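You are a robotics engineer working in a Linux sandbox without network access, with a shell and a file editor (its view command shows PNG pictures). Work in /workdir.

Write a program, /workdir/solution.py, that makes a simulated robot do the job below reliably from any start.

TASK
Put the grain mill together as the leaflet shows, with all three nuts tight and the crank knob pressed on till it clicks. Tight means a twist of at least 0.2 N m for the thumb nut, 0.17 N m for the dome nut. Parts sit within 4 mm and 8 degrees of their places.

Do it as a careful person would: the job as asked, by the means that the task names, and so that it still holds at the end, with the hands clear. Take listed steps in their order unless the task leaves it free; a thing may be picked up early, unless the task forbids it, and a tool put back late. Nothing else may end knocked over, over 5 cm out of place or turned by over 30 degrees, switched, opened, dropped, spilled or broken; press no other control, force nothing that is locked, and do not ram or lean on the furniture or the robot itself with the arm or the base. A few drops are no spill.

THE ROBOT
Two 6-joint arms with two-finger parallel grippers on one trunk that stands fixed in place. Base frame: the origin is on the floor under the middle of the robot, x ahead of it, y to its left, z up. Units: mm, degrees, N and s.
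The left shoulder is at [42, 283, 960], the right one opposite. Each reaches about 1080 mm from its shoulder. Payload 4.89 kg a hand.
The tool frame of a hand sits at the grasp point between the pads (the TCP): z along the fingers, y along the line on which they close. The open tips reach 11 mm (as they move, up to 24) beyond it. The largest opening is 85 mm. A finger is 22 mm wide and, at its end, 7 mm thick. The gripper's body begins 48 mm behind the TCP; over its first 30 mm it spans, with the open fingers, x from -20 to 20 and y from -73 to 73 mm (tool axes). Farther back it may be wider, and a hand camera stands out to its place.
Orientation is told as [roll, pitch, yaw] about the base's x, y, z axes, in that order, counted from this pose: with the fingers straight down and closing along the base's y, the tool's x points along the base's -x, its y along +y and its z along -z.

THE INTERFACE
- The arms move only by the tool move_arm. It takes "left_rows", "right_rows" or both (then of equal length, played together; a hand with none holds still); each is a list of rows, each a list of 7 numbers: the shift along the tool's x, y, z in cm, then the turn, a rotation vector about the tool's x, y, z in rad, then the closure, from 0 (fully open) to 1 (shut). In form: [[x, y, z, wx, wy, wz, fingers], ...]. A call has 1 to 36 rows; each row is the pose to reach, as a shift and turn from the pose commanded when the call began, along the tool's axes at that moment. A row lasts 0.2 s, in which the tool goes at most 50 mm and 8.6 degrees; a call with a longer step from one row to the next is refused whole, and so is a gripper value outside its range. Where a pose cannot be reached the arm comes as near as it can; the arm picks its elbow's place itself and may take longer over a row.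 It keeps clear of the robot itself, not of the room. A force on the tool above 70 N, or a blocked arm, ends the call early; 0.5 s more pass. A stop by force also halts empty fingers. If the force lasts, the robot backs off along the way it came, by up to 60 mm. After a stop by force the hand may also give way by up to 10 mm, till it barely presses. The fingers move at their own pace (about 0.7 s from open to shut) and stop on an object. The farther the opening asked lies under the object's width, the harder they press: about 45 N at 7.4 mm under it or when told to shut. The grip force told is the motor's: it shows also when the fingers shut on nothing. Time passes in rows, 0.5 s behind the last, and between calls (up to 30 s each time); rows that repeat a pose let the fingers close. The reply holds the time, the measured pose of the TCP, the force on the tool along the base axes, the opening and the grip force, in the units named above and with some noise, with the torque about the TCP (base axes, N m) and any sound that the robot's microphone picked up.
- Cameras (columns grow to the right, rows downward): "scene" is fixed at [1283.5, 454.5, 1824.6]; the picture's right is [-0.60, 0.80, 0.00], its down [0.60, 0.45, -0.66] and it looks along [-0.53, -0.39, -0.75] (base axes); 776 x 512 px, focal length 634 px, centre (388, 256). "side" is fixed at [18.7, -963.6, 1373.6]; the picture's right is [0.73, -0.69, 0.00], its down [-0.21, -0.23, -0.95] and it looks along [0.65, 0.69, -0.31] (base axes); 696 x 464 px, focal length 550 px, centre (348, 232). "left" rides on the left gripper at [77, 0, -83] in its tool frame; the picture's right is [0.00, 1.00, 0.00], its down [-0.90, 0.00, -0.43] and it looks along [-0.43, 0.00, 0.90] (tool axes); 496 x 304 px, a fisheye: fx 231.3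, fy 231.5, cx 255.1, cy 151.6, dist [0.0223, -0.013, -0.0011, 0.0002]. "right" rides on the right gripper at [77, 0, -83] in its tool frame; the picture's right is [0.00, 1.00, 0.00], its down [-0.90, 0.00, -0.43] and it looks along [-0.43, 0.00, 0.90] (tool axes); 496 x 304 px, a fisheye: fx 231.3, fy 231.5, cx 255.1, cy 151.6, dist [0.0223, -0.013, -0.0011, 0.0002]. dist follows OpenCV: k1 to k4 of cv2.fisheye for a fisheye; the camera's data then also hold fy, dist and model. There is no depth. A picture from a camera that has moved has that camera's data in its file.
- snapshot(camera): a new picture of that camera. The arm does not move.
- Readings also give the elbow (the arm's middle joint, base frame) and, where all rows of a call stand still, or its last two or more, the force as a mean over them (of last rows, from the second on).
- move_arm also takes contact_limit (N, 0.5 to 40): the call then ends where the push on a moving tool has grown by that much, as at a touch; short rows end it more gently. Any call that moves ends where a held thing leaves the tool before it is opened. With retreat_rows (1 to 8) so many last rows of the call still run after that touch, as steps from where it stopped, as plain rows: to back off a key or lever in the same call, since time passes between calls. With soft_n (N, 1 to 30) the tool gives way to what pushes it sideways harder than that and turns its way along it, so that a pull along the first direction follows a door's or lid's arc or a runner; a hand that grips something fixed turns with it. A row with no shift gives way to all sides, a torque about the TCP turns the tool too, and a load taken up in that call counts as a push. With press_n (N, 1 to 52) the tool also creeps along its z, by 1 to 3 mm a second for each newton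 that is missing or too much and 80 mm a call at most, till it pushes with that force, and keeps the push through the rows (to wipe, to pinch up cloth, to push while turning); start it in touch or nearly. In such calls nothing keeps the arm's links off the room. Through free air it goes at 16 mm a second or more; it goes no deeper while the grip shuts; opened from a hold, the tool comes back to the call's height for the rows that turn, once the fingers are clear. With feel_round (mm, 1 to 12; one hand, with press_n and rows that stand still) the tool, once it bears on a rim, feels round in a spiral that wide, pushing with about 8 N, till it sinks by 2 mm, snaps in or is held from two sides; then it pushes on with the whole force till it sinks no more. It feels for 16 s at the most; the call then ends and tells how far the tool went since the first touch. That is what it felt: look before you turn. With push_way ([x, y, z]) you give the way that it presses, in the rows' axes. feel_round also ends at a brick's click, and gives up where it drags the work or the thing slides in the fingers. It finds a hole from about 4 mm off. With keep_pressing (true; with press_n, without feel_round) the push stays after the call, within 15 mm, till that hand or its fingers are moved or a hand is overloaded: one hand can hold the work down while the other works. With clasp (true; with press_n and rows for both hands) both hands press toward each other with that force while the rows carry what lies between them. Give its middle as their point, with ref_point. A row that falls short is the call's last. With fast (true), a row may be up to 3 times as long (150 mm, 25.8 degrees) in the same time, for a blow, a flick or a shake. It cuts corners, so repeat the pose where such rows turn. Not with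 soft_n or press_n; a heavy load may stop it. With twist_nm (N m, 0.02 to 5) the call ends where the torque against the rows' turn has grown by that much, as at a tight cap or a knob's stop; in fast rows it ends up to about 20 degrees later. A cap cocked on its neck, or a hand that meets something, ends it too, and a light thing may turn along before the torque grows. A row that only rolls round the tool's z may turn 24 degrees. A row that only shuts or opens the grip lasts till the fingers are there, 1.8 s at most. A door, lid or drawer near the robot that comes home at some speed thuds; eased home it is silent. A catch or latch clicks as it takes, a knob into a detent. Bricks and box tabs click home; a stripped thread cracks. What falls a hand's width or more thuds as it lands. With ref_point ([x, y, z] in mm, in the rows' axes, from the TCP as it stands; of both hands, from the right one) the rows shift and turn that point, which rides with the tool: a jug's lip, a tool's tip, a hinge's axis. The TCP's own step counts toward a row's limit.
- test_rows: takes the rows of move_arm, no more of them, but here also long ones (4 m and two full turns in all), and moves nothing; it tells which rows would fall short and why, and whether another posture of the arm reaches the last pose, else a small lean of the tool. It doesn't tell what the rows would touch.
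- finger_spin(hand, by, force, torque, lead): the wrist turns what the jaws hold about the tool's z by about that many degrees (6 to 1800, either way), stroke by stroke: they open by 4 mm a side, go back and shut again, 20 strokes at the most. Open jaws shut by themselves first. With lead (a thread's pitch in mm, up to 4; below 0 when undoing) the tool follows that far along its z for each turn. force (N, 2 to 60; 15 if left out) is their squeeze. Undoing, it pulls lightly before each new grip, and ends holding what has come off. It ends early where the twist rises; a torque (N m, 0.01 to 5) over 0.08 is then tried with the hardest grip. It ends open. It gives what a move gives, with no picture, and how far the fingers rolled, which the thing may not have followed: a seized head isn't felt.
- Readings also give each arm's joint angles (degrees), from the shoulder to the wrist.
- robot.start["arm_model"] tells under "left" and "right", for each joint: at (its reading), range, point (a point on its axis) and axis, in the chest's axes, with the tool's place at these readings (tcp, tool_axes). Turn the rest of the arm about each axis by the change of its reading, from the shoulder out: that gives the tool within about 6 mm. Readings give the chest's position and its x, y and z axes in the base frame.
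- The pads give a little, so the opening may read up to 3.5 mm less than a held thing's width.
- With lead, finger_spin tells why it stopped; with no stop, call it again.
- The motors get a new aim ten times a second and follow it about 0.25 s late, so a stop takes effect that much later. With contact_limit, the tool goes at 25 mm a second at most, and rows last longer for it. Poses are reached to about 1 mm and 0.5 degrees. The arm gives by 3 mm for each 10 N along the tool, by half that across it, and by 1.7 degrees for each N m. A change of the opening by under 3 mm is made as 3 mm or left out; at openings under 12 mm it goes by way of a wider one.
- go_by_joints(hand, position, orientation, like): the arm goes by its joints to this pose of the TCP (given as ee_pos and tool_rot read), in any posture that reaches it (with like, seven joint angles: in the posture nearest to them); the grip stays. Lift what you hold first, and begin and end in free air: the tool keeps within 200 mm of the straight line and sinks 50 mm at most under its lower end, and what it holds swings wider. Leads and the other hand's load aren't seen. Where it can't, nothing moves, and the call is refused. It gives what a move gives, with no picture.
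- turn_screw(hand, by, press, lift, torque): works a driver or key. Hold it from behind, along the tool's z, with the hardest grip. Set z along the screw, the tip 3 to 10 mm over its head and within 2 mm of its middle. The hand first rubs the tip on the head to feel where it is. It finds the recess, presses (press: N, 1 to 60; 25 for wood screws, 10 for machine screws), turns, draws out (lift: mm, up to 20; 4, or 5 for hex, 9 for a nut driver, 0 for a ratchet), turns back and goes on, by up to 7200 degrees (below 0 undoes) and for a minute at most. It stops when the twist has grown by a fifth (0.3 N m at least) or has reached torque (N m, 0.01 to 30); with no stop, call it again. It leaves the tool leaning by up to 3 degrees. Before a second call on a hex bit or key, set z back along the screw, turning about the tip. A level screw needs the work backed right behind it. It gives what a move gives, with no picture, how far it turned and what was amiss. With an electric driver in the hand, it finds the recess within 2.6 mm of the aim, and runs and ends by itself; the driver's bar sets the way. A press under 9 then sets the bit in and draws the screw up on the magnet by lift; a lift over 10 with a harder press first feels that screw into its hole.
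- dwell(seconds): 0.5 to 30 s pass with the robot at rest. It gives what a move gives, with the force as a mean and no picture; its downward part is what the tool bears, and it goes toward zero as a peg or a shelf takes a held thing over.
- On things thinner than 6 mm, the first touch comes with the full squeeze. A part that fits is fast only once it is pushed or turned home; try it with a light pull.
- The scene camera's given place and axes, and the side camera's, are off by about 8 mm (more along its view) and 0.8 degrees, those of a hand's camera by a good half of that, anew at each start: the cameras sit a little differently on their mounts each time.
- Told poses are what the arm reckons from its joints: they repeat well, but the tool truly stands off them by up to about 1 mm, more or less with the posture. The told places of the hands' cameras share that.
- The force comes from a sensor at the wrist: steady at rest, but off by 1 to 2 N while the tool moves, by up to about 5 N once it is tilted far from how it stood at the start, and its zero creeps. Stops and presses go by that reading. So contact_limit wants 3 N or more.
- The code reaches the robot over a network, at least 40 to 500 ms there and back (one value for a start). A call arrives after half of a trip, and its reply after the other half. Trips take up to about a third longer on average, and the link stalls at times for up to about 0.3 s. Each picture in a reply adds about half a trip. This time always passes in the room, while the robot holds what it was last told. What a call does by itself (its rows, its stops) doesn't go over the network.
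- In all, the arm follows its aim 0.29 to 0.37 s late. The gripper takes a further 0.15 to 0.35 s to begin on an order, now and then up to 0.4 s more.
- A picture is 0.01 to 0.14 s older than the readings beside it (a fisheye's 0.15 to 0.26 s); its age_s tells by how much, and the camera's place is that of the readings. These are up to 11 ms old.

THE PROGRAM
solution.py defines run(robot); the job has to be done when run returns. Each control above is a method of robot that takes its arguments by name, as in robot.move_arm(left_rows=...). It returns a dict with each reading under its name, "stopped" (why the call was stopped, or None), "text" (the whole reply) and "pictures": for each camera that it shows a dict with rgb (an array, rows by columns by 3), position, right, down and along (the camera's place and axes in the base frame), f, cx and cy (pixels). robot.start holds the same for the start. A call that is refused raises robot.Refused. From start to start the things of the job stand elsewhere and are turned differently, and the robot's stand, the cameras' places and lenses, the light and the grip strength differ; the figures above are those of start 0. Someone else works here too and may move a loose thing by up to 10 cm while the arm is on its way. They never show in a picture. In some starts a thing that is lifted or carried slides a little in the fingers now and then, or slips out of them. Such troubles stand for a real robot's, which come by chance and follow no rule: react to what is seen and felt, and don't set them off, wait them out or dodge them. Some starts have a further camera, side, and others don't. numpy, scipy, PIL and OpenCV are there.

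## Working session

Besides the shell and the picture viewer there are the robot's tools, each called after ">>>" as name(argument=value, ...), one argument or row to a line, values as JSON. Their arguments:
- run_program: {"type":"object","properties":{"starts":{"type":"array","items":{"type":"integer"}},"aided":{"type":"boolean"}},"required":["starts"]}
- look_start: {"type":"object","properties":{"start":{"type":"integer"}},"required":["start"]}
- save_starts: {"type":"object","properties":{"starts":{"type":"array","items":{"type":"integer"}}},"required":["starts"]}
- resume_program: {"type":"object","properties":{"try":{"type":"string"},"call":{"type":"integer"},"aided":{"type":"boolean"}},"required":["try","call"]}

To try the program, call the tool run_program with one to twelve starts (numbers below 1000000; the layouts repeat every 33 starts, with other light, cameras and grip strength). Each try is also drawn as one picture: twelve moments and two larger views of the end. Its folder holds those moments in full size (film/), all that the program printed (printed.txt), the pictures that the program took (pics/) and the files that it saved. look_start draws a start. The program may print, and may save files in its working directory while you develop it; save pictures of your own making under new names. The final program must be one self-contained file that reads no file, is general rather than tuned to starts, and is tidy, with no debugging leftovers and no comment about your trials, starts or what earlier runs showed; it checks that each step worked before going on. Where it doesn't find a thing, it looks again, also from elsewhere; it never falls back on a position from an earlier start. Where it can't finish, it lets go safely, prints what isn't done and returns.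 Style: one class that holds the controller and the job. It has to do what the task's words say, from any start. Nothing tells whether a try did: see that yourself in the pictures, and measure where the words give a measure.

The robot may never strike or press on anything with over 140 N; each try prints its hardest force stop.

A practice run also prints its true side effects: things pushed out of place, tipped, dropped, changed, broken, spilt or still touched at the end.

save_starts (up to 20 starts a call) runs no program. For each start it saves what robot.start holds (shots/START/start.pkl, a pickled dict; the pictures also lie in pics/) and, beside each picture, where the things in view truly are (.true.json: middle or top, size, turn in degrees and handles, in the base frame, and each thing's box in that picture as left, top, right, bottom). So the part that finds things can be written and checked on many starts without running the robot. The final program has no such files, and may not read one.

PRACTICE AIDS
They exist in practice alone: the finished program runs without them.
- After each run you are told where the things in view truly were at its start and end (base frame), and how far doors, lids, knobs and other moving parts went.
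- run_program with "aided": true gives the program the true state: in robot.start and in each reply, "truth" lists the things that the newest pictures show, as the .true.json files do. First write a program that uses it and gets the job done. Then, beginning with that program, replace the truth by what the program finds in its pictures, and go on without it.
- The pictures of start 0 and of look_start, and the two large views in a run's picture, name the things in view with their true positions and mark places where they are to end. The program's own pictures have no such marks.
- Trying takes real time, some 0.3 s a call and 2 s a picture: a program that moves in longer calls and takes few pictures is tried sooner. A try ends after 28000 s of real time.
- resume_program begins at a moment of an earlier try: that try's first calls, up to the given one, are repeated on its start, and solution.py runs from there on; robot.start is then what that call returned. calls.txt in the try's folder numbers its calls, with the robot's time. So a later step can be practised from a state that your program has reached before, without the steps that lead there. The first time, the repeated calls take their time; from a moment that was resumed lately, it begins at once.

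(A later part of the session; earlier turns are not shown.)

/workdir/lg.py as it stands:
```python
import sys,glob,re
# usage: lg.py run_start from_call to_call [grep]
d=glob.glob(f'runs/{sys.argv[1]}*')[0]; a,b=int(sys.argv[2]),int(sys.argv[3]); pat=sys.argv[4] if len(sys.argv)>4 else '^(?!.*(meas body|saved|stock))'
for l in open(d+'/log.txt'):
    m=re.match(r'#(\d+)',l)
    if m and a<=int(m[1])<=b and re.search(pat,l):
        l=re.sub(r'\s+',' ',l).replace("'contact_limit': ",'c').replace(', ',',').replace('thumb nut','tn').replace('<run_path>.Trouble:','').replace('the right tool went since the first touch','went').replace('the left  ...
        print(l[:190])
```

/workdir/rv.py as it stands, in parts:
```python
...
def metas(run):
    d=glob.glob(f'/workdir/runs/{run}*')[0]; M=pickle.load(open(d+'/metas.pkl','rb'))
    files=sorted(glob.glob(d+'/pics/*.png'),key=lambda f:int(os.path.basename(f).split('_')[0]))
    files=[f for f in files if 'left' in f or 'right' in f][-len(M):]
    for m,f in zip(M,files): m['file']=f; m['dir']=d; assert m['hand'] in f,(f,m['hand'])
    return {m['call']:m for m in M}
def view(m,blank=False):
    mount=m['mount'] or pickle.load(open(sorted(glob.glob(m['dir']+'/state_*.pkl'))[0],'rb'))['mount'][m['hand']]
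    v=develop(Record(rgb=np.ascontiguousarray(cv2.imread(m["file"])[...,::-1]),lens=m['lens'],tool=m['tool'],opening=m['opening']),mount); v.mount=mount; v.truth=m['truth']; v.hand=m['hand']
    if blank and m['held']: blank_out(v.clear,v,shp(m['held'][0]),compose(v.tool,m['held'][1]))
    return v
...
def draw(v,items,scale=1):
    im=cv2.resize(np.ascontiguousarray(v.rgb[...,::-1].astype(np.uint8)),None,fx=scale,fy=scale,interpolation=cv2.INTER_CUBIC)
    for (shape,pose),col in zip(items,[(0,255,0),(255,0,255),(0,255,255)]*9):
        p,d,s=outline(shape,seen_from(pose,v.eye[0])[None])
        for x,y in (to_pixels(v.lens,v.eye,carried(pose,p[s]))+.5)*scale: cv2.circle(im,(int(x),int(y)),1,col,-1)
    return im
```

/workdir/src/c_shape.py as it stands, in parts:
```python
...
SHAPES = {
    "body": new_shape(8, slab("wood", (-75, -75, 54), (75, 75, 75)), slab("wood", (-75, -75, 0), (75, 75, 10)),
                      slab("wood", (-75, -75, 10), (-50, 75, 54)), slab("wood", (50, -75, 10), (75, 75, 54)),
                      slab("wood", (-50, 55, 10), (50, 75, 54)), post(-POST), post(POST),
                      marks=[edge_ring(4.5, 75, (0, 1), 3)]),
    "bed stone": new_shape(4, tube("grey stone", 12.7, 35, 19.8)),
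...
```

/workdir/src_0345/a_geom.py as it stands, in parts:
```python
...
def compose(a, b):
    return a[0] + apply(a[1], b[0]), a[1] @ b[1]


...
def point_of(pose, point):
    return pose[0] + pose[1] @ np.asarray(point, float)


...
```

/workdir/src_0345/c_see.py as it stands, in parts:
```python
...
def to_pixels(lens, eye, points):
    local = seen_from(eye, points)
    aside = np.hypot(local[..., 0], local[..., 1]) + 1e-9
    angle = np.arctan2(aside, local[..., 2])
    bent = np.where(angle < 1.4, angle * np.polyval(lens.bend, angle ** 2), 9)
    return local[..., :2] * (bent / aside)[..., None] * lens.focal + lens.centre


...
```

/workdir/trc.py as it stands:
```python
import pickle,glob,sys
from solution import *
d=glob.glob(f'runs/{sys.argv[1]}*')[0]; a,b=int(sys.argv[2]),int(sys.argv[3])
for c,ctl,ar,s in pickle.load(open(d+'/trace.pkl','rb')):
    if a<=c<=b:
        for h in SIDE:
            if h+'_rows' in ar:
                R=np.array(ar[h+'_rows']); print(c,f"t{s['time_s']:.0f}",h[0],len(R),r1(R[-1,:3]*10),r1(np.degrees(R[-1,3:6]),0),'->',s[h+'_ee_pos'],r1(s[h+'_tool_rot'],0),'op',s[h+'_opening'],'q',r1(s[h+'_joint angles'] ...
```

```bash
cd /workdir && export OMP_NUM_THREADS=1 && python lg.py 040_start344 305 326 | cut -c1-190; python trc.py 040_start344 317 320 | cut -c1-400; cat > t5.py <<'E'
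from rv import *
M=metas('040_start333'); ims=[]
for c in (603,605,607,612,614,655):
    m=M[c]; v=view(m); it=[(SHAPES['knob'],compose(v.tool,m['held'][1]) if m['held'] else m['poses']['knob'][0])]
    p=point_of(it[0][1],SHAPES['knob'].centre); x,y=to_pixels(v.lens,v.eye,p[None])[0]*3
    a,b=draw(v,[],3),draw(v,it,3); x=int(np.clip(x,200,1280)); y=int(np.clip(y,200,710)); ims.append(np.vstack([i[y-200:y+200,x-150:x+150] for i in (a,b)]))
cv2.imwrite('v_f.png',np.hstack(ims))
E
python t5.py
```

```text
#305 t814 l {'twist_nm': 0.16} [-62.2,-0.4,216.7] F [-0.2,0.7,0.3] Mz 0.03 op 25.9 37.1 q -160 
#307 t823 l {'twist_nm': 0.16} [-62.3,-0.3,215.7] F [0.1,0.6,1.8] Mz 0.04 op 25.9 37.3 q -160 
#309 t832 l {'twist_nm': 0.16} [-62.4,-0.5,213.8] F [-0.4,1.1,-0.3] Mz 0.06 op 25.9 36.5 q -160 
#311 t842 l {'twist_nm': 0.16} [-62.6,-0.1,213.3] F [-0.3,0.6,0.0] Mz -0.05 op 25.9 36.5 q -95 STOP 14 (left hand): the torque grew by the amount asked 
#318 t854 l {c4} [-62.6,-0.3,224.1] F [-0.3,0.9,0.5] Mz 0.03 op 11.2 0.0 q 20 STOP 10 (left) 
#319 t857 l {'press_n': 50.2,'keep_pressing': True} [-63.1,-0.2,224.0] F [1.0,-2.0,4.0] Mz 0.06 op 10.8 3.1 q 20 STOP 6 (left hand): the force on the tool passed its limit at 70 N (the readi
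#320 t859 l {'press_n': 50,'keep_pressing': True} [-63.7,-0.0,223.9] F [1.2,0.8,46.4] Mz 0.08 op 12.0 2.0 q 11 
#321 t862 l {'press_n': 50,'keep_pressing': True} [-62.9,0.1,224.0] F [-0.4,0.8,50.7] Mz -0.01 op 8.8 4.2 q 2 
#322 t863 l {'press_n': 50,'keep_pressing': True} [-62.8,0.0,224.0] F [1.5,-1.2,50.6] Mz 0.16 op 10.0 1.7 q -7 
#323 t865 l {'press_n': 50,'keep_pressing': True} [-62.5,-0.2,224.0] F [0.7,-3.5,50.5] Mz 0.21 op 10.0 1.9 q -16 
#324 t867 felt second tn 0.21 
317 t852 l 2 [-0.3, -0.1, 6.6] [0.0, 0.0, 0.0] -> [667.0, 93.6, 1146.4] [0.0, 0.0, 3.0] op 11.2 q [17.0, 26.0, 0.0, 57.0, 83.0, 90.0, 20.0]  
318 t854 l 13 [0.0, -0.0, 13.0] [0.0, 0.0, 0.0] -> [667.0, 93.6, 1139.1] [0.0, 0.0, 3.0] op 11.2 q [17.0, 26.0, 0.0, 58.0, 84.0, 90.0, 20.0] stopped in row 10 (left hand): the force on the tool changed by as much as was asked; the commanded pose now lies on the row's line, as far along as the tool got 
319 t857 l 6 [0.0, 0.0, 0.0] [0.0, 0.0, 0.0] -> [667.0, 94.1, 1139.0] [0.0, -0.0, 3.0] op 10.8 q [17.0, 26.0, 0.0, 58.0, 84.0, 90.0, 20.0] stopped in row 6 (left hand): the force on the tool passed its limit at 70 N (the readings are from after the stop); the commanded pose is now the measured one 
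320 t859 l 4 [0.0, 0.0, 0.0] [0.0, 0.0, 9.0] -> [667.2, 94.7, 1138.9] [0.0, -1.0, -6.0] op 12.0 q [17.0, 25.0, 0.0, 60.0, 86.0, 90.0, 11.0]  
```

View /workdir/v_f.png

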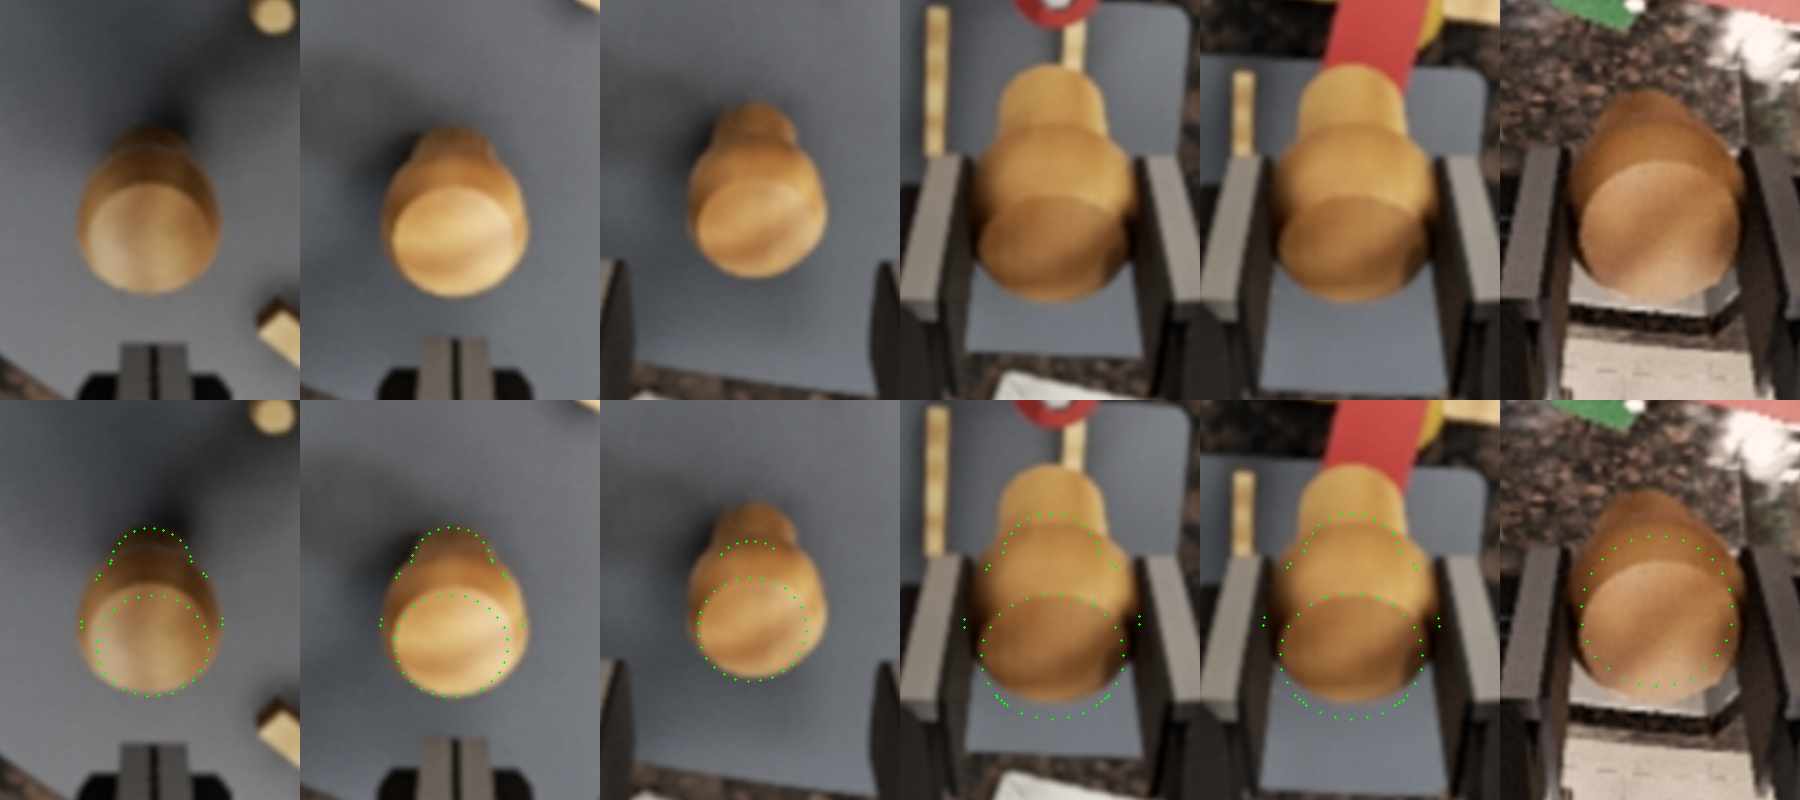

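```bash
cd /workdir && ls && wc -l src/* && cat mk.sh && cat src/f_look.py
```

```text
base.py
boards0.pkl
boards1.pkl
cal006.pkl
cal007.pkl
calib.py
cam.py
cams0.pkl
cols.pkl
cols.py
cs.py
ds.py
dv.py
e1.py
e2.py
e3.py
e4.py
e5.py
e50.py
e51.py
e52.py
e6.py
e7.py
e8.py
ed.py
exp1.py
exp2.py
exp3.py
exp4.py
fh.py
fh2.py
fl.py
found0.pkl
found1.pkl
fr.py
fr2.py
gt.pkl
gt.py
gt2.py
gt3.py
h.txt
h0.txt
h1.txt
hg.py
hu.py
l22.py
lean.py
lg.py
ly.py
ly2.py
mall.sh
mem.py
mk.sh
mkviews.py
mm3.py
mock.py
mont.py
o0.txt
o1.txt
o_ly.png
pics
pt.py
runs
rv.py
shots
slides.py
slips.py
solution.py
sp.py
sp1.py
src
src_0345
src_bak1
st1.py
start0
sv.py
t.py
t1.py
t160.py
t2.py
t3.py
t4.py
t5.py
tab.py
tc.py
tc2.py
tr.py
trc.py
truth0.pkl
ts.py
tune.py
v.png
v1.png
v_22.png
v_a.png
v_carry.png
v_f.png
v_front.png
v_g.png
v_h.png
v_sp.png
vf.py
views
vw.py
why.py
   237 src/a_geom.py
   164 src/b_parts.py
   145 src/c_see.py
   204 src/c_shape.py
    87 src/d_fit.py
   311 src/d_search.py
   327 src/e_motion.py
   355 src/f_look.py
   315 src/g_handle.py
   354 src/h_job.py
   105 src/x_dev.py
    24 src/y_data.py
    40 src/y_drop.py
    10 src/y_exp.py
    20 src/y_force.py
     4 src/y_full.py
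    20 src/y_servo.py
  2722 total
#!/bin/bash
cd /workdir/src && cat a_geom.py b_parts.py $(ls c_*.py d_*.py 2>/dev/null) e_motion.py $(ls f_*.py g_*.py h_*.py 2>/dev/null) x_dev.py ${1:-y_full.py} > ../solution.py && cd .. && python3 -c "import solution"

    # ------------------------------------------------------------ looking

    def snapshot(self, hand):
        picture = self.robot.snapshot(camera=hand)["pictures"][hand]
        return new_view(picture, compose(told_eye(picture), inverse(self.told_mount[hand])), self.opening(hand))

    def look(self, hand):
        """Takes a view; what the hand holds is measured in it and then left out of it."""
        view, hold = develop(self.snapshot(hand), self.mount[hand]), self.held[hand]
        self.idle_force[hand] = self.force(hand)[2]
        if hold:
            self.gauge(hold, view, self.mount[hand])
            blank_out(view.clear, view, hold.part.shape, compose(view.tool, hold.pose))
            tips = seen_from(hold.pose, vec(-11, 0, 0, 11, 0, 0).reshape(2, 3) + tip_reach(hold.width) * UP)
            loose = hold.part.kind.height - tips[:, 2].min() < 3.5 or hold.by_wall and hold.score < 0.18
            if loose and len(hold.part.misses) < 3:
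                hold.part.misses.append(compose(hold.origin, inverse(hold.pose)))
                raise Trouble(f"the {hold.part.name} has slid in the fingers")
        return view

    def gauge(self, hold, view, mount):
        """Measures how a part lies in the fingers: as it was gripped, unless it has clearly slid, swung or drooped.

        One view tells little about distance, so the fits stay close to what they start from."""
        shape, sights, down = hold.part.shape, [(view, mount)], -view.tool[1][2]
        pads, sag = vec(0, 0, tip_reach(hold.width) - 11), unit(down * [1, 0, 1])
        hinge = unit(np.cross(point_of(hold.gripped, shape.centre) * [0, 1, 0], down) + 1e-9)
        changes = (product((0, 3, 6, 10), (0, -5, 5, -11, 11), (0, 2.5, 5, 7.5, 10)) if hold.by_wall
                   else product((0, 2, 4, 6, 8.5, 11, 14), (0, -7, 7, -14, 14, -22, 22), (0,)))
        fits, edges = [], edges_in_view(shape, hold.gripped, sights) + 1
        for slide, swing, droop in changes:
            start = compose((pads + slide * sag, turn(droop * hinge) @ rot_y(swing)), raised(hold.gripped, -pads[2]))
            pose = fit(shape, start, sights, SNUG)
            likely = (1 - (slide + abs(swing)) / 100) * min(1.15 * edges_in_view(shape, pose, sights) / edges, 1)
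            fits.append(Record(pose=pose, score=likely * edge_score(shape, pose, sights)))
        best = max(fits, key=lambda found: found.score)
        if best.score > (max(1.2 * fits[0].score, 0.22) if hold.by_wall else max(1.45 * fits[0].score, 0.32)):
            hold.gripped = best.pose
        else:
            best = fits[0]
        hold.pose, hold.score = best.pose, best.score

    def view_pose(self, hand, target, distance, earlier=(), without=(), toward=None):
        """A free pose near the present one that shows the target from a side not seen earlier, or from a given one."""
        spins, leans, extra = [a.ravel() for a in np.meshgrid(np.arange(-180, 180, 15), (0, -20, 20, -35), (0, 40, 90, 150))]
        matrices = rot_z(spins) @ rot_y(leans) @ DOWN
        sights = matrices @ SIGHT
        eyes = target - (distance + extra[:, None]) * sights
        poses = eyes - matrices @ EYE[0], matrices
        centres, radii = hand_balls(hand, poses, self.tool_balls(hand))
        reach = np.minimum(reach_margin(hand, poses), reach_margin(hand, raised(poses, 30)))
        free = (reach > 5) & (lift_needed(self.blocks(), centres, radii + 16) <= 0)
        line = target - sights[:, None] * np.arange(30, 200, 8)[:, None]
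        screened = (gaps(self.blocks(without), line, 6) < 0).sum(1) > 1
        rolls = arm_posture(hand, poses).roll - self.wrist(hand)
        cost = extra / 20 + abs(leans) / 15 + abs(rolls) / 45 + 8 * screened + np.maximum(40 - reach, 0) / 20
        for view in earlier:
            cost += np.maximum(35 - angle_between(sights, target - view.eye[0]), 0) / 4
        if toward is not None:
            cost += angle_between(sights, toward) / 2
        for k in np.argsort(cost + 1000 * ~free)[:40]:
            if free[k] and self.route(hand, (poses[0][k], matrices[k])):
                return poses[0][k], matrices[k]
        return None

    def inspect(self, hand, targets, distance, earlier=(), **options):
        """Takes a view of each target, every one from another side."""
        views = []
        self.park(OTHER[hand])
        for target in targets:
            pose = self.view_pose(hand, target, distance, [*earlier, *views][-3:], **options)
            if pose is not None:
                self.travel({hand: pose}, rest=3)
                views.append(self.look(hand))
        return views

    # ------------------------------------------------------------ finding things

    def scene(self, without=()):
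        """What these loose things may rest on, what may hide them, and where there is no room for them.

        One that has fallen may lie on anything."""
        def blocks_of(names):
            return [each for name in names if name not in without and self.parts[name].pose is not None
                    for each in part_blocks(self.parts[name].kind, self.parts[name].pose)]

        mats, rests, others = [COUNTER_BLOCK], [], []
        for name, pose in self.fixtures.items():
            blocks = part_blocks(FIXTURES[name], pose)
            if "board" in name:
                mats, rests = mats + blocks[:1], rests + blocks[1:]
            else:
                others += blocks
        known = [COUNTER_BLOCK] + blocks_of(self.parts)
        if any(part.lost_at is not None for part in self.parts.values() if part.name in without):
            return Record(ground=mats, shelves=np.reshape(rests + blocks_of(("body", *BIG_PARTS, *LONG_PARTS)), (-1, 8)),
                          screens=known, taken=known + others)
        return Record(ground=mats + rests, shelves=np.empty((0, 8)), screens=known, taken=known)

    def find(self, name, spots, views):
        """The pose of the one thing of this name round the spots."""
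        fits = search(LOOKS[name], spots, views, self.scene([name]))
        if not fits or fits[0].score < 0.15:
            raise Trouble(f"the {name} was not found")
        return fits[0].pose

    def identify(self, names, zone, views, strictness=1.0):
        """Finds loose parts in a zone, the surest first, as each one found makes the rest easier."""
        for least in (0.42, 0.32, 0)[-len(names):]:
            missing = [self.parts[name] for name in names if self.parts[name].pose is None]
            if not missing:
                return
            scene, fits = self.scene([part.name for part in missing]), {}
            for part in missing:
                if id(part.look) not in fits:
                    found = search(part.look, part.was_at + sweep(part.look, zone, views, scene, 5), views, scene)
                    fits[id(part.look)] = [each for each in found if gaps(scene.taken, each.centre, 0) > 1]
            for name, found in assign({part.name: fits[id(part.look)] for part in missing}).items():
                part = self.parts[name]
                if found.score > max(least, strictness * part.look.least):
                    part.pose = found.pose
                    account_for(views, part.shape, part.pose)

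    def survey(self):
        """Flies both cameras over the work place, which also shows how they sit on the hands."""
        taken = {hand: [] for hand in SIDE}
        for stop in SURVEY:
            goals = {hand: (vec(x, y, SURVEY_HEIGHT), rot_z(yaw) @ DOWN) for hand, (x, y, yaw) in stop.items()}
            if self.mount:
                self.travel(goals, rest=3)
            else:
                self.glide(goals, 42, rest=3)
            for hand in SIDE:
                taken[hand].append(self.snapshot(hand))
        self.mount = self.mount or {hand: calibrate(taken[hand]) for hand in SIDE}
        return [develop(view, self.mount[hand]) for hand in SIDE for view in taken[hand]]

    def take_stock(self):
        """Finds the body, the boards, what stands round them, and the parts."""
        views = self.survey()
        self.body.pose = self.find("body", sweep(LOOKS["body"], WORK_PLACE, views, self.scene(), 3), views)
        beside = self.body.pose[0][:2] + [[-80, -310], [80, -150]]
        board = self.find("small board", sweep(LOOKS["small board"], beside, views, self.scene(), 3), views)
        for name, fixture in FIXTURES.items():
            self.fixtures[name] = self.find(name, [board[0] + fixture.place + SHAPES[name].centre], views)
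        self.parts["spindle"].pose = self.spindle_in_block(views)
        self.sort_out(views)

    def spindle_in_block(self, views):
        board = self.fixtures["long board"]
        return self.find("spindle", [point_of(board, (60, -55, 96))], views)[0], board[1]

    def sort_out(self, views):
        """Finds the parts whose places are not known, on and round the two boards."""
        small, long = self.fixtures["small board"], self.fixtures["long board"]
        self.discount(views)
        self.identify(BIG_PARTS, long[0][:2] + [[-130, -280], [130, 300]], views)
        zone = small[0][:2] + [[-130, -190], [150, 170]]
        self.identify(LONG_PARTS, zone, views)
        if any(self.parts[name].pose is None for name in LONG_PARTS + SMALL_PARTS):
            near = self.inspect("right", carried(small, vec(-60, 10, 18, -60, -70, 18, 80, -70, 18, 80, 10, 18).reshape(4, 3)), 190)
            self.discount(near)
            self.identify(LONG_PARTS + SMALL_PARTS, zone, views + near)

    def discount(self, views, paints=PAINTS):
        """Leaves what is known out of the search in these views; of the larger parts, only what has these paints."""
        for view in views:
            view.vacant = view.clear.copy()
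        for name in ("sponge", "leaflet"):
            account_for(views, SHAPES[name], self.fixtures[name])
        for part in self.parts.values():
            if part.pose is not None:
                account_for(views, part.shape, part.pose, PAINTS if part.name in SMALL_PARTS else paints)

    def hunt(self, part, attempt):
        """Looks for a part that is not where it was: round its last place and the mill's foot, then everywhere."""
        part.pose, part.look = None, FALLEN_LOOKS.get(part.name, part.look)
        if part.lost_at is not None and attempt < 2:
            ring = np.append(part.lost_at[:2], MAT + 15) + circle(60 + 60 * attempt, 0, 4 + 2 * attempt)
            outward = (ring - self.body.pose[0]) * [1, 1, 0]
            ring += unit(outward) * np.maximum(135 - np.linalg.norm(outward, axis=1, keepdims=True), 0)
            views = self.inspect(nearer_hand(part.lost_at), ring, 240 + 30 * attempt, part.views)
            zone = np.array([ring.min(0) - 85, ring.max(0) + 85])[:, :2]
        else:
            for name in BIG_PARTS + LONG_PARTS + SMALL_PARTS:
                if self.parts[name].seat is None:
                    self.parts[name].pose = None
            views, zone = self.survey(), self.fixtures["small board"][0][:2] + [[-130, -280], [300, 950]]
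            self.sort_out(views)
        self.discount(views, paints_like(part.shape))
        self.identify([part.name], zone, views, 0.8)

    def confirm(self, part, hand):
        """Measures a loose part from two sides, or four if in doubt how it lies; tells whether it is where it was."""
        centre, scene, views = point_of(part.pose, part.shape.centre), self.scene([part.name]), []
        for _ in range(2):
            views += self.inspect(hand, [centre] * 2, 125 + 0.8 * part.shape.size, views or part.views, without=[part.name])
            fits = search(part.look, [centre], views, scene, part.look.reach + 8, 30 if part.shape.size < 50 else 6)
            fits += [refit(part.look, part.pose, found.sights, scene) for found in fits[:1]]
            fits.sort(key=lambda found: -found.score)
            if not fits or fits[0].score < 0.7 * part.look.least:
                break
            if not in_doubt(fits, part.kind.reversible) and not part.look.shifts:
                break
        part.views = views
        if not fits or fits[0].score < part.look.least:
            return False
        for other in self.parts.values():
            kinds = {PART_KINDS[part.name], PART_KINDS[other.name]}
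            alike = kinds in LOOKALIKES or len(kinds) == 2 and fits[0].score < 0.3 and {part.name, other.name} <= set(SMALL_PARTS)
            if alike and other.seat is None and self.mixed_up(part, fits[0], other):
                return False
        part.pose = self.keyed(part, fits[0].pose)
        return True

    def mixed_up(self, part, found, other):
        """Whether what was found for a part is rather another one that looks alike; if so, the two trade places."""
        rival = search(other.look, [found.centre], part.views, self.scene([part.name]))[0]
        if rival.score < 1.3 * found.score:
            return False
        if other.pose is not None:
            spot, scene = point_of(other.pose, other.shape.centre), self.scene([other.name])
            views = self.inspect(nearer_hand(spot), [spot] * 2, 125 + 0.8 * other.shape.size, without=[other.name])
            mine, theirs = (max([0.2] + [fit.score for fit in search(each.look, [spot], views, scene)]) for each in (part, other))
            if rival.score * mine < found.score * theirs:
                return False
            part.pose = other.pose
        other.pose = rival.pose
        return True

    def keyed(self, part, pose):
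        """The spindle's squares are too small to see; they lie as the block holds them, or flat."""
        if part.name != "spindle":
            return pose
        return levelled(pose) if slant(pose[1]) > 20 else (pose[0], self.fixtures["long board"][1])

    def locate(self, part, hand=None):
        """Makes sure of a loose part's pose, searching for it where it has gone."""
        if part.pose is not None:
            if self.confirm(part, hand or nearer_hand(part.pose[0])):
                return
            part.lost_at = part.pose[0]
        for attempt in range(3):
            self.hunt(part, attempt)
            if part.pose is not None and self.confirm(part, nearer_hand(part.pose[0])):
                return
        part.pose = None
        raise Trouble(f"the {part.name} was not found")

    # ------------------------------------------------------------ measuring the mill

    def set_mill(self, pose):
        self.body.pose = pose
        for part in self.parts.values():
            if part.seat is not None:
                part.pose = compose(pose, part.seat)

    def in_mill(self, part, pose, focus=None):
        """The shape of a part at a pose, with the rest of the mill round it."""
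        return amid(part.shape, [(other.shape, compose(inverse(pose), other.pose)) for other in self.parts.values()
                                 if other is not part and (other is self.body or other.seat is not None)], focus)

    def measure(self, part, views, slack, focus=None, spread=3, start=None):
        """Fits a part of the mill among the others; gives its pose and how well it shows there."""
        start = start or part.pose
        shape, sights = self.in_mill(part, part.pose if part is self.body else start, focus), sights_of(views)
        pose = fit(shape, start, sights, slack, spreads=(spread, 2.5, 2, 1.5, 1, 1))
        return Record(pose=pose, score=edge_score(shape, pose, sights))

    def measure_mill(self, views, shifts=((0, 0),), reach=18, spin=10):
        """Fits the mill where it was; where that is not borne out, scans for it so far round places shifted so."""
        def worth(found):
            return found.score * min(edges_in_view(shape, found.pose, sights) / 80, 1)

        shape, sights = self.in_mill(self.body, self.body.pose), sights_of(views)
        last = placed(*self.body.pose[0][:2], COUNTER, yaw_of(self.body.pose[1]))
        if edges_in_view(shape, last, sights) < 40 and not self.mill_lost:
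            return
        found = self.measure(self.body, views, (1.5, 1.5, 0.02, 0.01, 0.01, 1), start=last)
        if views and found.score < 0.62:
            turns = last[1] @ yaws(5, spin + 1, -spin)
            hits = [hit for shift in shifts for hit in scan(shape, last[0] + (*shift, 0), turns, [COUNTER], sights, reach)[:3]]
            starts = [last] + [pose for _, pose in sorted(hits, key=lambda hit: -hit[0])[:4]]
            other = max((self.measure(self.body, views, (4, 4, 0.02, 0.01, 0.01, 3), None, spread, start)
                         for start in starts for spread in (3, 6)), key=worth)
            found = other if worth(other) > max(1.22 * found.score, 0.36) else found
        self.mill_lost = found.score < 0.27
        if self.mill_lost:
            raise Trouble("the mill is not where it was")
        self.set_mill(found.pose)

    def find_mill_again(self):
        last = self.body.pose[0]
        views = self.inspect(nearer_hand(last), last + circle(60, 75, 3), 330)
        self.measure_mill(views, list(product((-80, 0, 80), repeat=2)), 42, 40)

    def measure_seat(self, step, views):
        """The pose of a step's seat, going by what shows round its mouth, and how well that shows."""
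        self.measure_mill(views)
        if step.on == "crank":
            self.measure_spin(self.parts["crank"], views, range(-12, 13, 6))
        found = self.measure(self.parts[step.on], views, FIRM, (step.mouth, step.around))
        return Record(pose=compose(found.pose, step.seat), score=found.score)

    def measure_spin(self, part, views, spins, focus=None):
        """Finds how a part is turned about the spindle, trying these turns from how it was."""
        fits = [self.measure(part, views, (1, 1, 0.5, 0.3, 0.3, 5), focus, 4, compose(part.pose, placed(yaw=spin)))
                for spin in spins]
        best = max(fits, key=lambda found: found.score * (0.3 + paint_score(part.shape, found.pose, sights_of(views))))
        self.seat(part, placed(*part.seat[0], yaw_of(self.body.pose[1].T @ best.pose[1])))

    def seat(self, part, seat):
        """Counts a part as sitting so in the mill's frame."""
        part.seat, part.pose = seat, compose(self.body.pose, seat)

    def look_at(self, part, count=2, earlier=()):
        """Views of a part of the mill, with the mill measured anew."""
        top = point_of(part.pose, part.shape.centre * [1, 1, 2])
        views = self.inspect(self.nearest_hand(top), [top] * count, 115 + 0.6 * part.shape.size, earlier, without=[part.name])
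        self.measure_mill(views)
        return views

    def nearest_hand(self, point):
        return min(SIDE, key=lambda hand: np.linalg.norm(self.aim[hand][0] - point))

    def check_seat(self, part):
        """Makes sure by sight that a part sits in its seat; gives the views and the pose seen in them."""
        views = []
        for again in (False, True):
            views += self.look_at(part, earlier=views)
            lifts = (0, 17, 22) if part.name == "spindle" else (0, 4, 8, 14, 21) if again else (0,)
            fits = [self.measure(part, views, (2.5, 2.5, 2.5, 4, 4, 3), start=raised(part.pose, lift)) for lift in lifts]
            found = max(fits, key=lambda found: found.score)
            shift, matrix = compose(inverse(part.pose), found.pose)
            if found.score > 0.3 and np.linalg.norm(shift / STEPS[part.name].slop) < 1 and slant(matrix) < 7:
                return views, found.pose
        part.seat, part.perched = None, found.score > 0.3
        part.pose, part.lost_at = found.pose if part.perched else None, part.pose[0]
        raise Trouble(f"the {part.name} is not in its seat")

    def find_front(self):
        """The body looks the same from both sides when seen from above, so its faces are looked at."""
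        sides = sorted((compose(self.body.pose, placed(yaw=yaw)) for yaw in (0, 180)), key=lambda pose: -pose[1][:, 1] @ (1, 0.3, 0))
        for count, pose in enumerate(sides * 2):
            face = point_of(pose, (0, -75, 45))
            views = self.inspect(nearer_hand(face - 100 * pose[1][:, 1]), [face], 230, toward=pose[1][:, 1] - UP)
            if views and angle_between(-pose[1][:, 1], views[0].eye[0] - face) < 58:
                self.set_mill(pose)
                self.measure_mill(views)
                signs = front_signs(views[0], self.body.pose)
                if signs and (signs[0] == signs[1] or count > 1):
                    self.set_mill(compose(self.body.pose, placed(yaw=0 if signs[0] else 180)))
                    return
        raise Trouble("the body's opening was not seen")
```

```bash
cd /workdir && cat src/g_handle.py && cat t5.py
```

```text
    # ------------------------------------------------------------ taking and setting down

    def still_there(self, plan):
        """Looks at a part from just over its grip and corrects the plan; tells whether the part shows where it was."""
        part = plan.part
        before, after = sights_of(part.views), sights_of([self.look(plan.hand)])
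        scene = self.scene([part.name])
        pose = self.keyed(part, refit(part.look, part.pose, before + after, scene).pose)
        if edge_score(part.shape, pose, after) < 0.4 * edge_score(part.shape, pose, before):
            return False
        afloat = hover_height(part.shape, pose, scene)
        pose = raised(pose, -afloat * (abs(afloat) < (4 if part.look.shifts else 2)))
        plan.start, part.pose = compose(compose(pose, inverse(part.pose)), plan.start), pose
        return True

    def reach_for(self, part, planner):
        """Brings an open hand over a part that is still where it was seen; gives the plan for the grip, if there is one."""
        doubted, perched, part.perched = None, part.perched, False
        for _ in range(4):
            plan = part.pose is not None and planner(part)
            if not perched:
                self.locate(part, plan and plan.hand)
                plan = planner(part)
            if not plan:
                return None
            self.park(OTHER[plan.hand])
            self.closure[plan.hand] = closure_for(plan.grip.width + plan.play)
            self.travel({plan.hand: backed_off(compose(plan.start, plan.grip.pose), 40)}, rest=3)
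            if perched or self.still_there(plan) or doubted is not None and np.linalg.norm(doubted - part.pose[0]) < 3:
                return plan
            doubted = part.pose[0]
        raise Trouble(f"the {part.name} does not stay in its place")

    def grasp(self, plan):
        """Goes down onto a part from over its grip and takes it up."""
        part, hand, take = plan.part, plan.hand, compose(plan.start, plan.grip.pose)
        self.glide({hand: take}, 5, contact_limit=8)
        if self.miss(hand, take) < 4:
            self.set_jaws([hand], 0)
        if self.miss(hand, take) > 4 or not -3.5 < self.opening(hand) - plan.grip.width < 2:
            part.misses.append(take)
            raise Trouble(f"the grip on the {part.name} missed")
        planned, part.views = inverse(plan.grip.pose), []
        pose = compose(inverse(self.pose(hand)), plan.start)[0] * [1, 0, 1] + planned[0] * [0, 1, 0], planned[1]
        self.held[hand] = Record(part=part, pose=pose, gripped=pose, width=self.opening(hand), drop=plan.grip.drop,
                                 origin=plan.start, by_wall=abs(point_of(pose, part.shape.centre)[1]) > 20)
        self.shift(hand, 36 * UP, 8, rest=3 * self.held[hand].by_wall)
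        if self.held[hand].by_wall:
            self.look(hand)

    def make_room(self, part):
        """Moves a part that cannot be taken straight to its seat, or else what is next to it; tells whether it could."""
        loose = [other for other in self.parts.values() if other.seat is None and other.pose is not None
                 and other.name not in ("body", "spindle") and np.linalg.norm(other.pose[0] - part.pose[0]) < 110]
        for other in sorted(loose, key=lambda other: np.linalg.norm(other.pose[0] - part.pose[0])):
            plan = self.plan_move(other) and self.reach_for(other, self.plan_move)
            if plan:
                self.grasp(plan)
                self.held[plan.hand].origin = plan.goal
                self.let_go(plan.hand)
                other.misses = []
                return True
        return False

    def pick(self, part):
        """Takes a part up, so that it can go into its seat; gives the hand that holds it.

        Where no room can be made, the fingers are let come nearer to what stands round it."""
        self.leeway = 0
        for _ in range(7):
            plan = self.reach_for(part, self.plan_step)
            if plan:
                self.grasp(plan)
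                return plan.hand
            if not self.make_room(part):
                self.leeway = min(self.leeway + 2, 6)
        raise Trouble(f"there is no room to grip the {part.name}")

    def holding_at(self, hand, pose, height=0.0):
        """The tool pose that holds the part so high over a pose."""
        return raised(compose(pose, inverse(self.held[hand].pose)), height)

    def descend(self, hand, goal, gates, lowest):
        """Lets the held part down over a goal till it touches, slowly at the gates; tells how high it then is."""
        heights = np.arange(self.held_pose(hand)[0][2] - goal[0][2], lowest - 1, -1.0)
        if len(heights) > 1:
            slow = (abs(heights[1:, None] - gates).min(1) < 4) | (heights[1:] < lowest + 10)
            positions, matrix = self.holding_at(hand, goal, heights)
            way = positions, np.array([matrix] * len(heights)), np.where(slow, 1.3, 5)
            self.play(self.paced({hand: way}, 1), contact_limit=5)
        return self.held_pose(hand)[0][2] - goal[0][2]

    def release(self, hand):
        hold, pose = self.held[hand], self.held_pose(hand)
        self.held[hand], hold.part.pose = None, pose
        self.set_jaws([hand], max(hold.width + 9, 14))

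    def let_go(self, hand):
        """Puts what a hand holds back where it was taken, or takes the fingers off what they grip."""
        hold = self.held[hand]
        if hold:
            self.travel({hand: self.holding_at(hand, hold.origin, 36)})
            self.descend(hand, hold.origin, vec(30, 12), -4)
            self.release(hand)
        elif self.closure[hand] == 1 and self.opening(hand) > 2:
            self.set_jaws([hand], self.opening(hand) + 9)

    # ------------------------------------------------------------ putting parts in

    def best_spin(self, hand, step):
        """How to turn the held part in its seat, so that the hand has room and reach."""
        hold = self.held[hand]
        kind = hold.part.kind
        puts = self.holding_at(hand, spun([self.seat_of(step)], kind.fits), hold.drop)
        score = self.rate(hand, puts, (hold.width, hold.width + 8), self.blocks(), step.rise + 2)
        score -= kind.misfits + abs(arm_posture(hand, puts).roll - self.wrist(hand)) / 120
        if score.max() == -np.inf:
            raise Trouble(f"the {step.name} cannot be put in from this grip")
        return kind.fits[score.argmax()]

    def peer_past(self, hand, step, goal):
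        """Looks at a seat with the held part drawn aside, from over everything that the mill could put in the way."""
        over, balls = self.holding_at(hand, goal, step.gates.max()), self.held[hand].part.kind.balls
        away = unit(over[1] @ (1, 0, 0.3) * [-1, -1, 0])
        aside = over[0] + away * (20 + (balls[:, 3] - balls[:, :3] @ goal[1].T @ away).max()), over[1]
        centres, radii = hand_balls(hand, aside, self.tool_balls(hand))
        least = max(lift_needed(self.blocks(), centres, radii + 12), 0)
        for lift in (max(COUNTER + 205 - (centres[:, 2] - radii).min(), least), least):
            if self.route(hand, raised(aside, lift)):
                self.travel({hand: raised(aside, lift)}, rest=3)
                return [self.look(hand)]
        return []

    def aim_at_seat(self, hand, step):
        """Brings the held part over its seat and measures both; gives the pose that it is to take."""
        spin = placed(yaw=self.best_spin(hand, step))
        views = self.peer_past(hand, step, compose(self.seat_of(step), spin))
        seat = self.measure_seat(step, views)
        if seat.score < 0.2:
            views += self.inspect(hand, [point_of(self.parts[step.on].pose, step.mouth)], 230, views)
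            seat = self.measure_seat(step, views)
        self.travel({hand: self.holding_at(hand, compose(seat.pose, spin), step.rise)}, rest=3)
        goal = compose(self.measure_seat(step, views + [self.look(hand)]).pose, spin)
        self.settle(hand, self.holding_at(hand, goal, step.rise))
        return goal

    def wiggle(self, hand):
        """Twists the held part to and fro under a light push, as far as the hand has room, till its square drops in."""
        start, angles = self.held_pose(hand), np.arange(-48, 49, 4)
        room = self.room(hand, self.holding_at(hand, spun([start], angles)), [self.held[hand].width], self.blocks(["spindle"]))
        low, high = angles[(room < 0) & (angles < 0)].max(initial=-52) + 4, angles[(room < 0) & (angles > 0)].min(initial=52) - 4
        for first, last in ((0, high), (high, low), (low, 0)):
            now = self.held_pose(hand)[0], start[1]
            self.bear_along(hand, 3, self.holding_at(hand, spun([now], np.linspace(first, last, abs(last - first) // 4 + 1))))
            if start[0][2] - self.held_pose(hand)[0][2] > 3:
                return True
        return False

    def circle_in(self, hand):
        """Slides the held part round in widening circles under a light push, till it sinks."""
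        top = self.pose(hand)[0][2]
        for radius in (1.6, 2.5, 3.4, 4.3):
            position, matrix = self.aim[hand]
            ring = position + np.vstack([circle(radius, 0, int(8 * radius)), np.zeros((2, 3))])
            self.bear_along(hand, 3.5, (ring, np.array([matrix] * len(ring))))
            if top - self.pose(hand)[0][2] > 2.2:
                return True
        return False

    def centre_pin(self, hand):
        """Brings the spindle's pin, which takes the runner stone along, to the hole in the body."""
        self.shift(hand, (self.body.pose[0] - self.held_pose(hand)[0]) * [1, 1, 0], 2)
        return self.circle_in(hand)

    def is_caught(self, hand, shake):
        """Tells whether the held nut sits on its thread, which keeps it from going sideways."""
        middle, places = self.aim[hand], []
        for across in (shake, -shake, 0):
            goal = middle[0] + across * unit(vec(1, 1, 0)) + 0.8 * UP, middle[1]
            self.glide({hand: goal}, 3, rest=2)
            self.aim[hand] = goal
            places.append(self.pose(hand)[0][:2])
        return np.linalg.norm(places[0] - places[1]) < 2 * shake - 2

    def work_in(self, hand, step, goal):
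        """Lowers the held part into its seat, feeling for the way where it catches; tells whether it got there.

        The spindle can slide far in the fingers unseen, so where it stops inside its hole, it may well be home."""
        drop, last, stuck = self.held[hand].drop, step.gates.min(), np.inf
        for _ in range(len(step.gates) + 2):
            height = self.descend(hand, goal, step.gates, drop - 1 if drop else -6)
            jammed = height > stuck - 1.5
            if step.name in THREADS:
                if height < last + 2 and self.is_caught(hand, THREADS[step.name].shake):
                    return True
            elif height < last - (2 if jammed else 3.5):
                if height > drop + 4:
                    self.press(hand, 7, 8)
                return self.held_pose(hand)[0][2] - goal[0][2] < drop + 12
            inside = step.keyed and height < step.gates.max() - 4
            if jammed:
                return inside and step.name == "spindle"
            stuck, remedies = height, [self.wiggle if inside else self.circle_in]
            if inside and step.name == "spindle":
                remedies.insert(int(height > 19.5), self.centre_pin)
            any(remedy(hand) for remedy in remedies)
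            position, matrix = self.held_pose(hand)
            goal = np.append(position[:2], goal[0][2]), rot_z(yaw_of(matrix))
        return False

    def count_as_in(self, part, matrix):
        """Counts a part as sitting in its seat, turned so."""
        seat = compose(inverse(self.body.pose), self.seat_of(STEPS[part.name]))
        self.seat(part, placed(*seat[0], yaw_of(self.body.pose[1].T @ matrix)))

    def put_in(self, name):
        """Takes a part and sets it in its seat; one that slips out on the last stretch may well drop home."""
        step, part = STEPS[name], self.parts[name]
        hand = self.pick(part)
        for _ in range(3):
            goal = self.aim_at_seat(hand, step)
            try:
                seated = self.work_in(hand, step, goal)
            except Trouble:
                if not self.held[hand]:
                    self.count_as_in(part, goal[1])
                raise
            if seated:
                if self.held[hand].drop:
                    self.shift(hand, 1.2 * UP)
                self.release(hand)
                self.count_as_in(part, part.pose[1])
                return
            self.glide({hand: raised(self.aim[hand], goal[0][2] + step.rise - self.held_pose(hand)[0][2])}, 8)
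        raise Trouble(f"the {name} does not go into its seat")

    # ------------------------------------------------------------ moving the mill

    @staticmethod
    def spare_reach(pose):
        """How much reach upright hands have to spare over the nuts and the knob of a mill that stands so."""
        spots = carried(pose, np.array([[POST, 0, 248], [-POST, 0, 248], [0, 0, 290], [PIN, 0, 305]]))
        return np.max([reach_margin(hand, (spots, np.broadcast_to(DOWN, spots.shape + (3,)))) for hand in SIDE], 0).min(-1)

    def site_score(self, sites):
        """Rates places for the body, as far as there is a lack of reach over its nuts or of room round it."""
        outline = carried(sites, self.body.kind.balls[self.body.kind.balls[:, 2] == 0, :3])
        small = [each for name in LONG_PARTS + SMALL_PARTS if self.parts[name].pose is not None
                 for each in part_blocks(self.parts[name].kind, self.parts[name].pose)]
        room, elbow_room = (block_offsets(blocks, outline)[0].min((-2, -1), initial=99)
                            for blocks in (self.blocks(without=["body"])[1:], np.reshape(small, (-1, 8))))
        return Record(reach=self.spare_reach(sites), room=room, elbow_room=elbow_room)

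    def best_site(self):
        """A free place between the boards where the nuts are in reach and the opening faces the robot."""
        board = self.fixtures["small board"][0]
        places = np.array([(board[0] + x, board[1] + y, COUNTER) for x in range(-65, 40, 5) for y in range(190, 280, 5)])
        site = self.site_score((places, np.broadcast_to(rot_z(-90), (len(places), 3, 3))))
        score = (1.5 * np.minimum(site.reach, 14) + 3 * np.minimum(site.room, 9) + np.minimum(site.room, 20) / 2
                 + np.minimum(site.elbow_room, 58) - np.linalg.norm(places - self.body.pose[0], axis=1) / 10)
        return places[score.argmax()], rot_z(-90)

    def hang_mill(self, pose):
        """Looks whether the body has slid or swung in the two hands, and if so brings it back into this pose."""
        views, best = [self.look(hand) for hand in SIDE], None
        for slide, swing, tilt in product((0, 5, 10, 15), (0, -4, 4, -8, 8, -13, 13), (0, -4, 4, -8, 8)):
            start = compose(compose(pose, ((POST_GRIP - slide) * UP, turn((swing, tilt, 0)))), placed(0, 0, -POST_GRIP))
            found = self.measure(self.body, views, (6, 6, 6, 5, 5, 3), None, 6, start)
            best = found if not best or found.score > best.score else best
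            if best.score > 0.52:
                break
        if best.score > 0.4 and np.linalg.norm(best.pose[0] - pose[0]) > 4:
            change = compose(pose, inverse(best.pose))
            self.glide({hand: compose(change, self.aim[hand]) for hand in SIDE}, 5)

    def carry_mill(self, goal):
        """Lifts the body by its two posts, a hand on each, and sets it down a quarter turn at most from how it was."""
        start = self.body.pose
        share, spin = np.linspace(0, 1, 12), wrap(yaw_of(goal[1]) - yaw_of(start[1]))
        way = start[0] + np.outer(share, (goal[0] - start[0]) * [1, 1, 0]), start[1] @ rot_z(spin * share)
        balls, end = self.body.kind.balls, (way[0][-1], way[1][-1])
        lift = np.clip(lift_needed(self.blocks(without=["body"])[1:], carried(way, balls[:, :3]), balls[:, 3]).max(), 0, 60) + 10
        posts, grips, backs = {}, {}, {}
        for hand, side in SIDE.items():
            matrix = rot_z(180 + 115 * side) @ rot_y(-40) @ DOWN
            posts[hand] = carried(way, vec(side * POST * np.sign(way[1][6, 1, 0]), 0, POST_GRIP)[None])[:, 0]
            grips[hand] = posts[hand][0] - matrix[:, 2] * (tip_reach(8) - 12), matrix
            backs[hand] = 15 * UP - 40 * matrix[:, 2]
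            self.closure[hand] = closure_for(32)
        self.travel({hand: (place + backs[hand], matrix) for hand, (place, matrix) in grips.items()})
        if not self.glide(grips, 5, contact_limit=8):
            self.set_jaws(SIDE, 0)
        if all(abs(self.opening(hand) - 8) < 3 for hand in SIDE):
            self.glide({hand: raised(self.aim[hand], lift) for hand in SIDE}, 8, rest=3)
            self.hang_mill(raised(start, lift))
            self.play(self.paced({hand: (place + posts[hand] - posts[hand][0], np.array([matrix] * len(share)), 8)
                                  for hand, (place, matrix) in self.aim.items()}, 3))
            self.hang_mill(raised(end, lift))
            self.glide({hand: raised(self.aim[hand], -lift - 2) for hand in SIDE}, 2.5)
            self.set_mill(end)
        self.set_jaws(SIDE, 32)
        self.glide({hand: (self.aim[hand][0] + backs[hand], self.aim[hand][1]) for hand in SIDE})

    def site_mill(self):
        """Turns and moves the body where its nuts would be out of reach, its opening faces away or it crowds the parts."""
        level = True
        for moves in range(5):
            spin, site = wrap(-90 - yaw_of(self.body.pose[1])), self.site_score(self.body.pose)
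            if level and abs(spin) < 30 and site.reach > 4 and (moves or site.elbow_room > 45):
                return
            goal = self.best_site()
            self.carry_mill(goal if abs(spin) < 105 else (goal[0], self.body.pose[1] @ rot_z(90 * np.sign(spin))))
            level = slant(self.measure(self.body, self.look_at(self.body), (3, 3, 3, 3, 3, 2), spread=5).pose[1]) < 2
        raise Trouble("the body could not be brought into reach")
from rv import *
M=metas('040_start333'); ims=[]
for c in (603,605,607,612,614,655):
    m=M[c]; v=view(m); it=[(SHAPES['knob'],compose(v.tool,m['held'][1]) if m['held'] else m['poses']['knob'][0])]
    p=point_of(it[0][1],SHAPES['knob'].centre); x,y=to_pixels(v.lens,v.eye,p[None])[0]*3
    a,b=draw(v,[],3),draw(v,it,3); x=int(np.clip(x,200,1280)); y=int(np.clip(y,200,710)); ims.append(np.vstack([i[y-200:y+200,x-150:x+150] for i in (a,b)]))
cv2.imwrite('v_f.png',np.hstack(ims))
```

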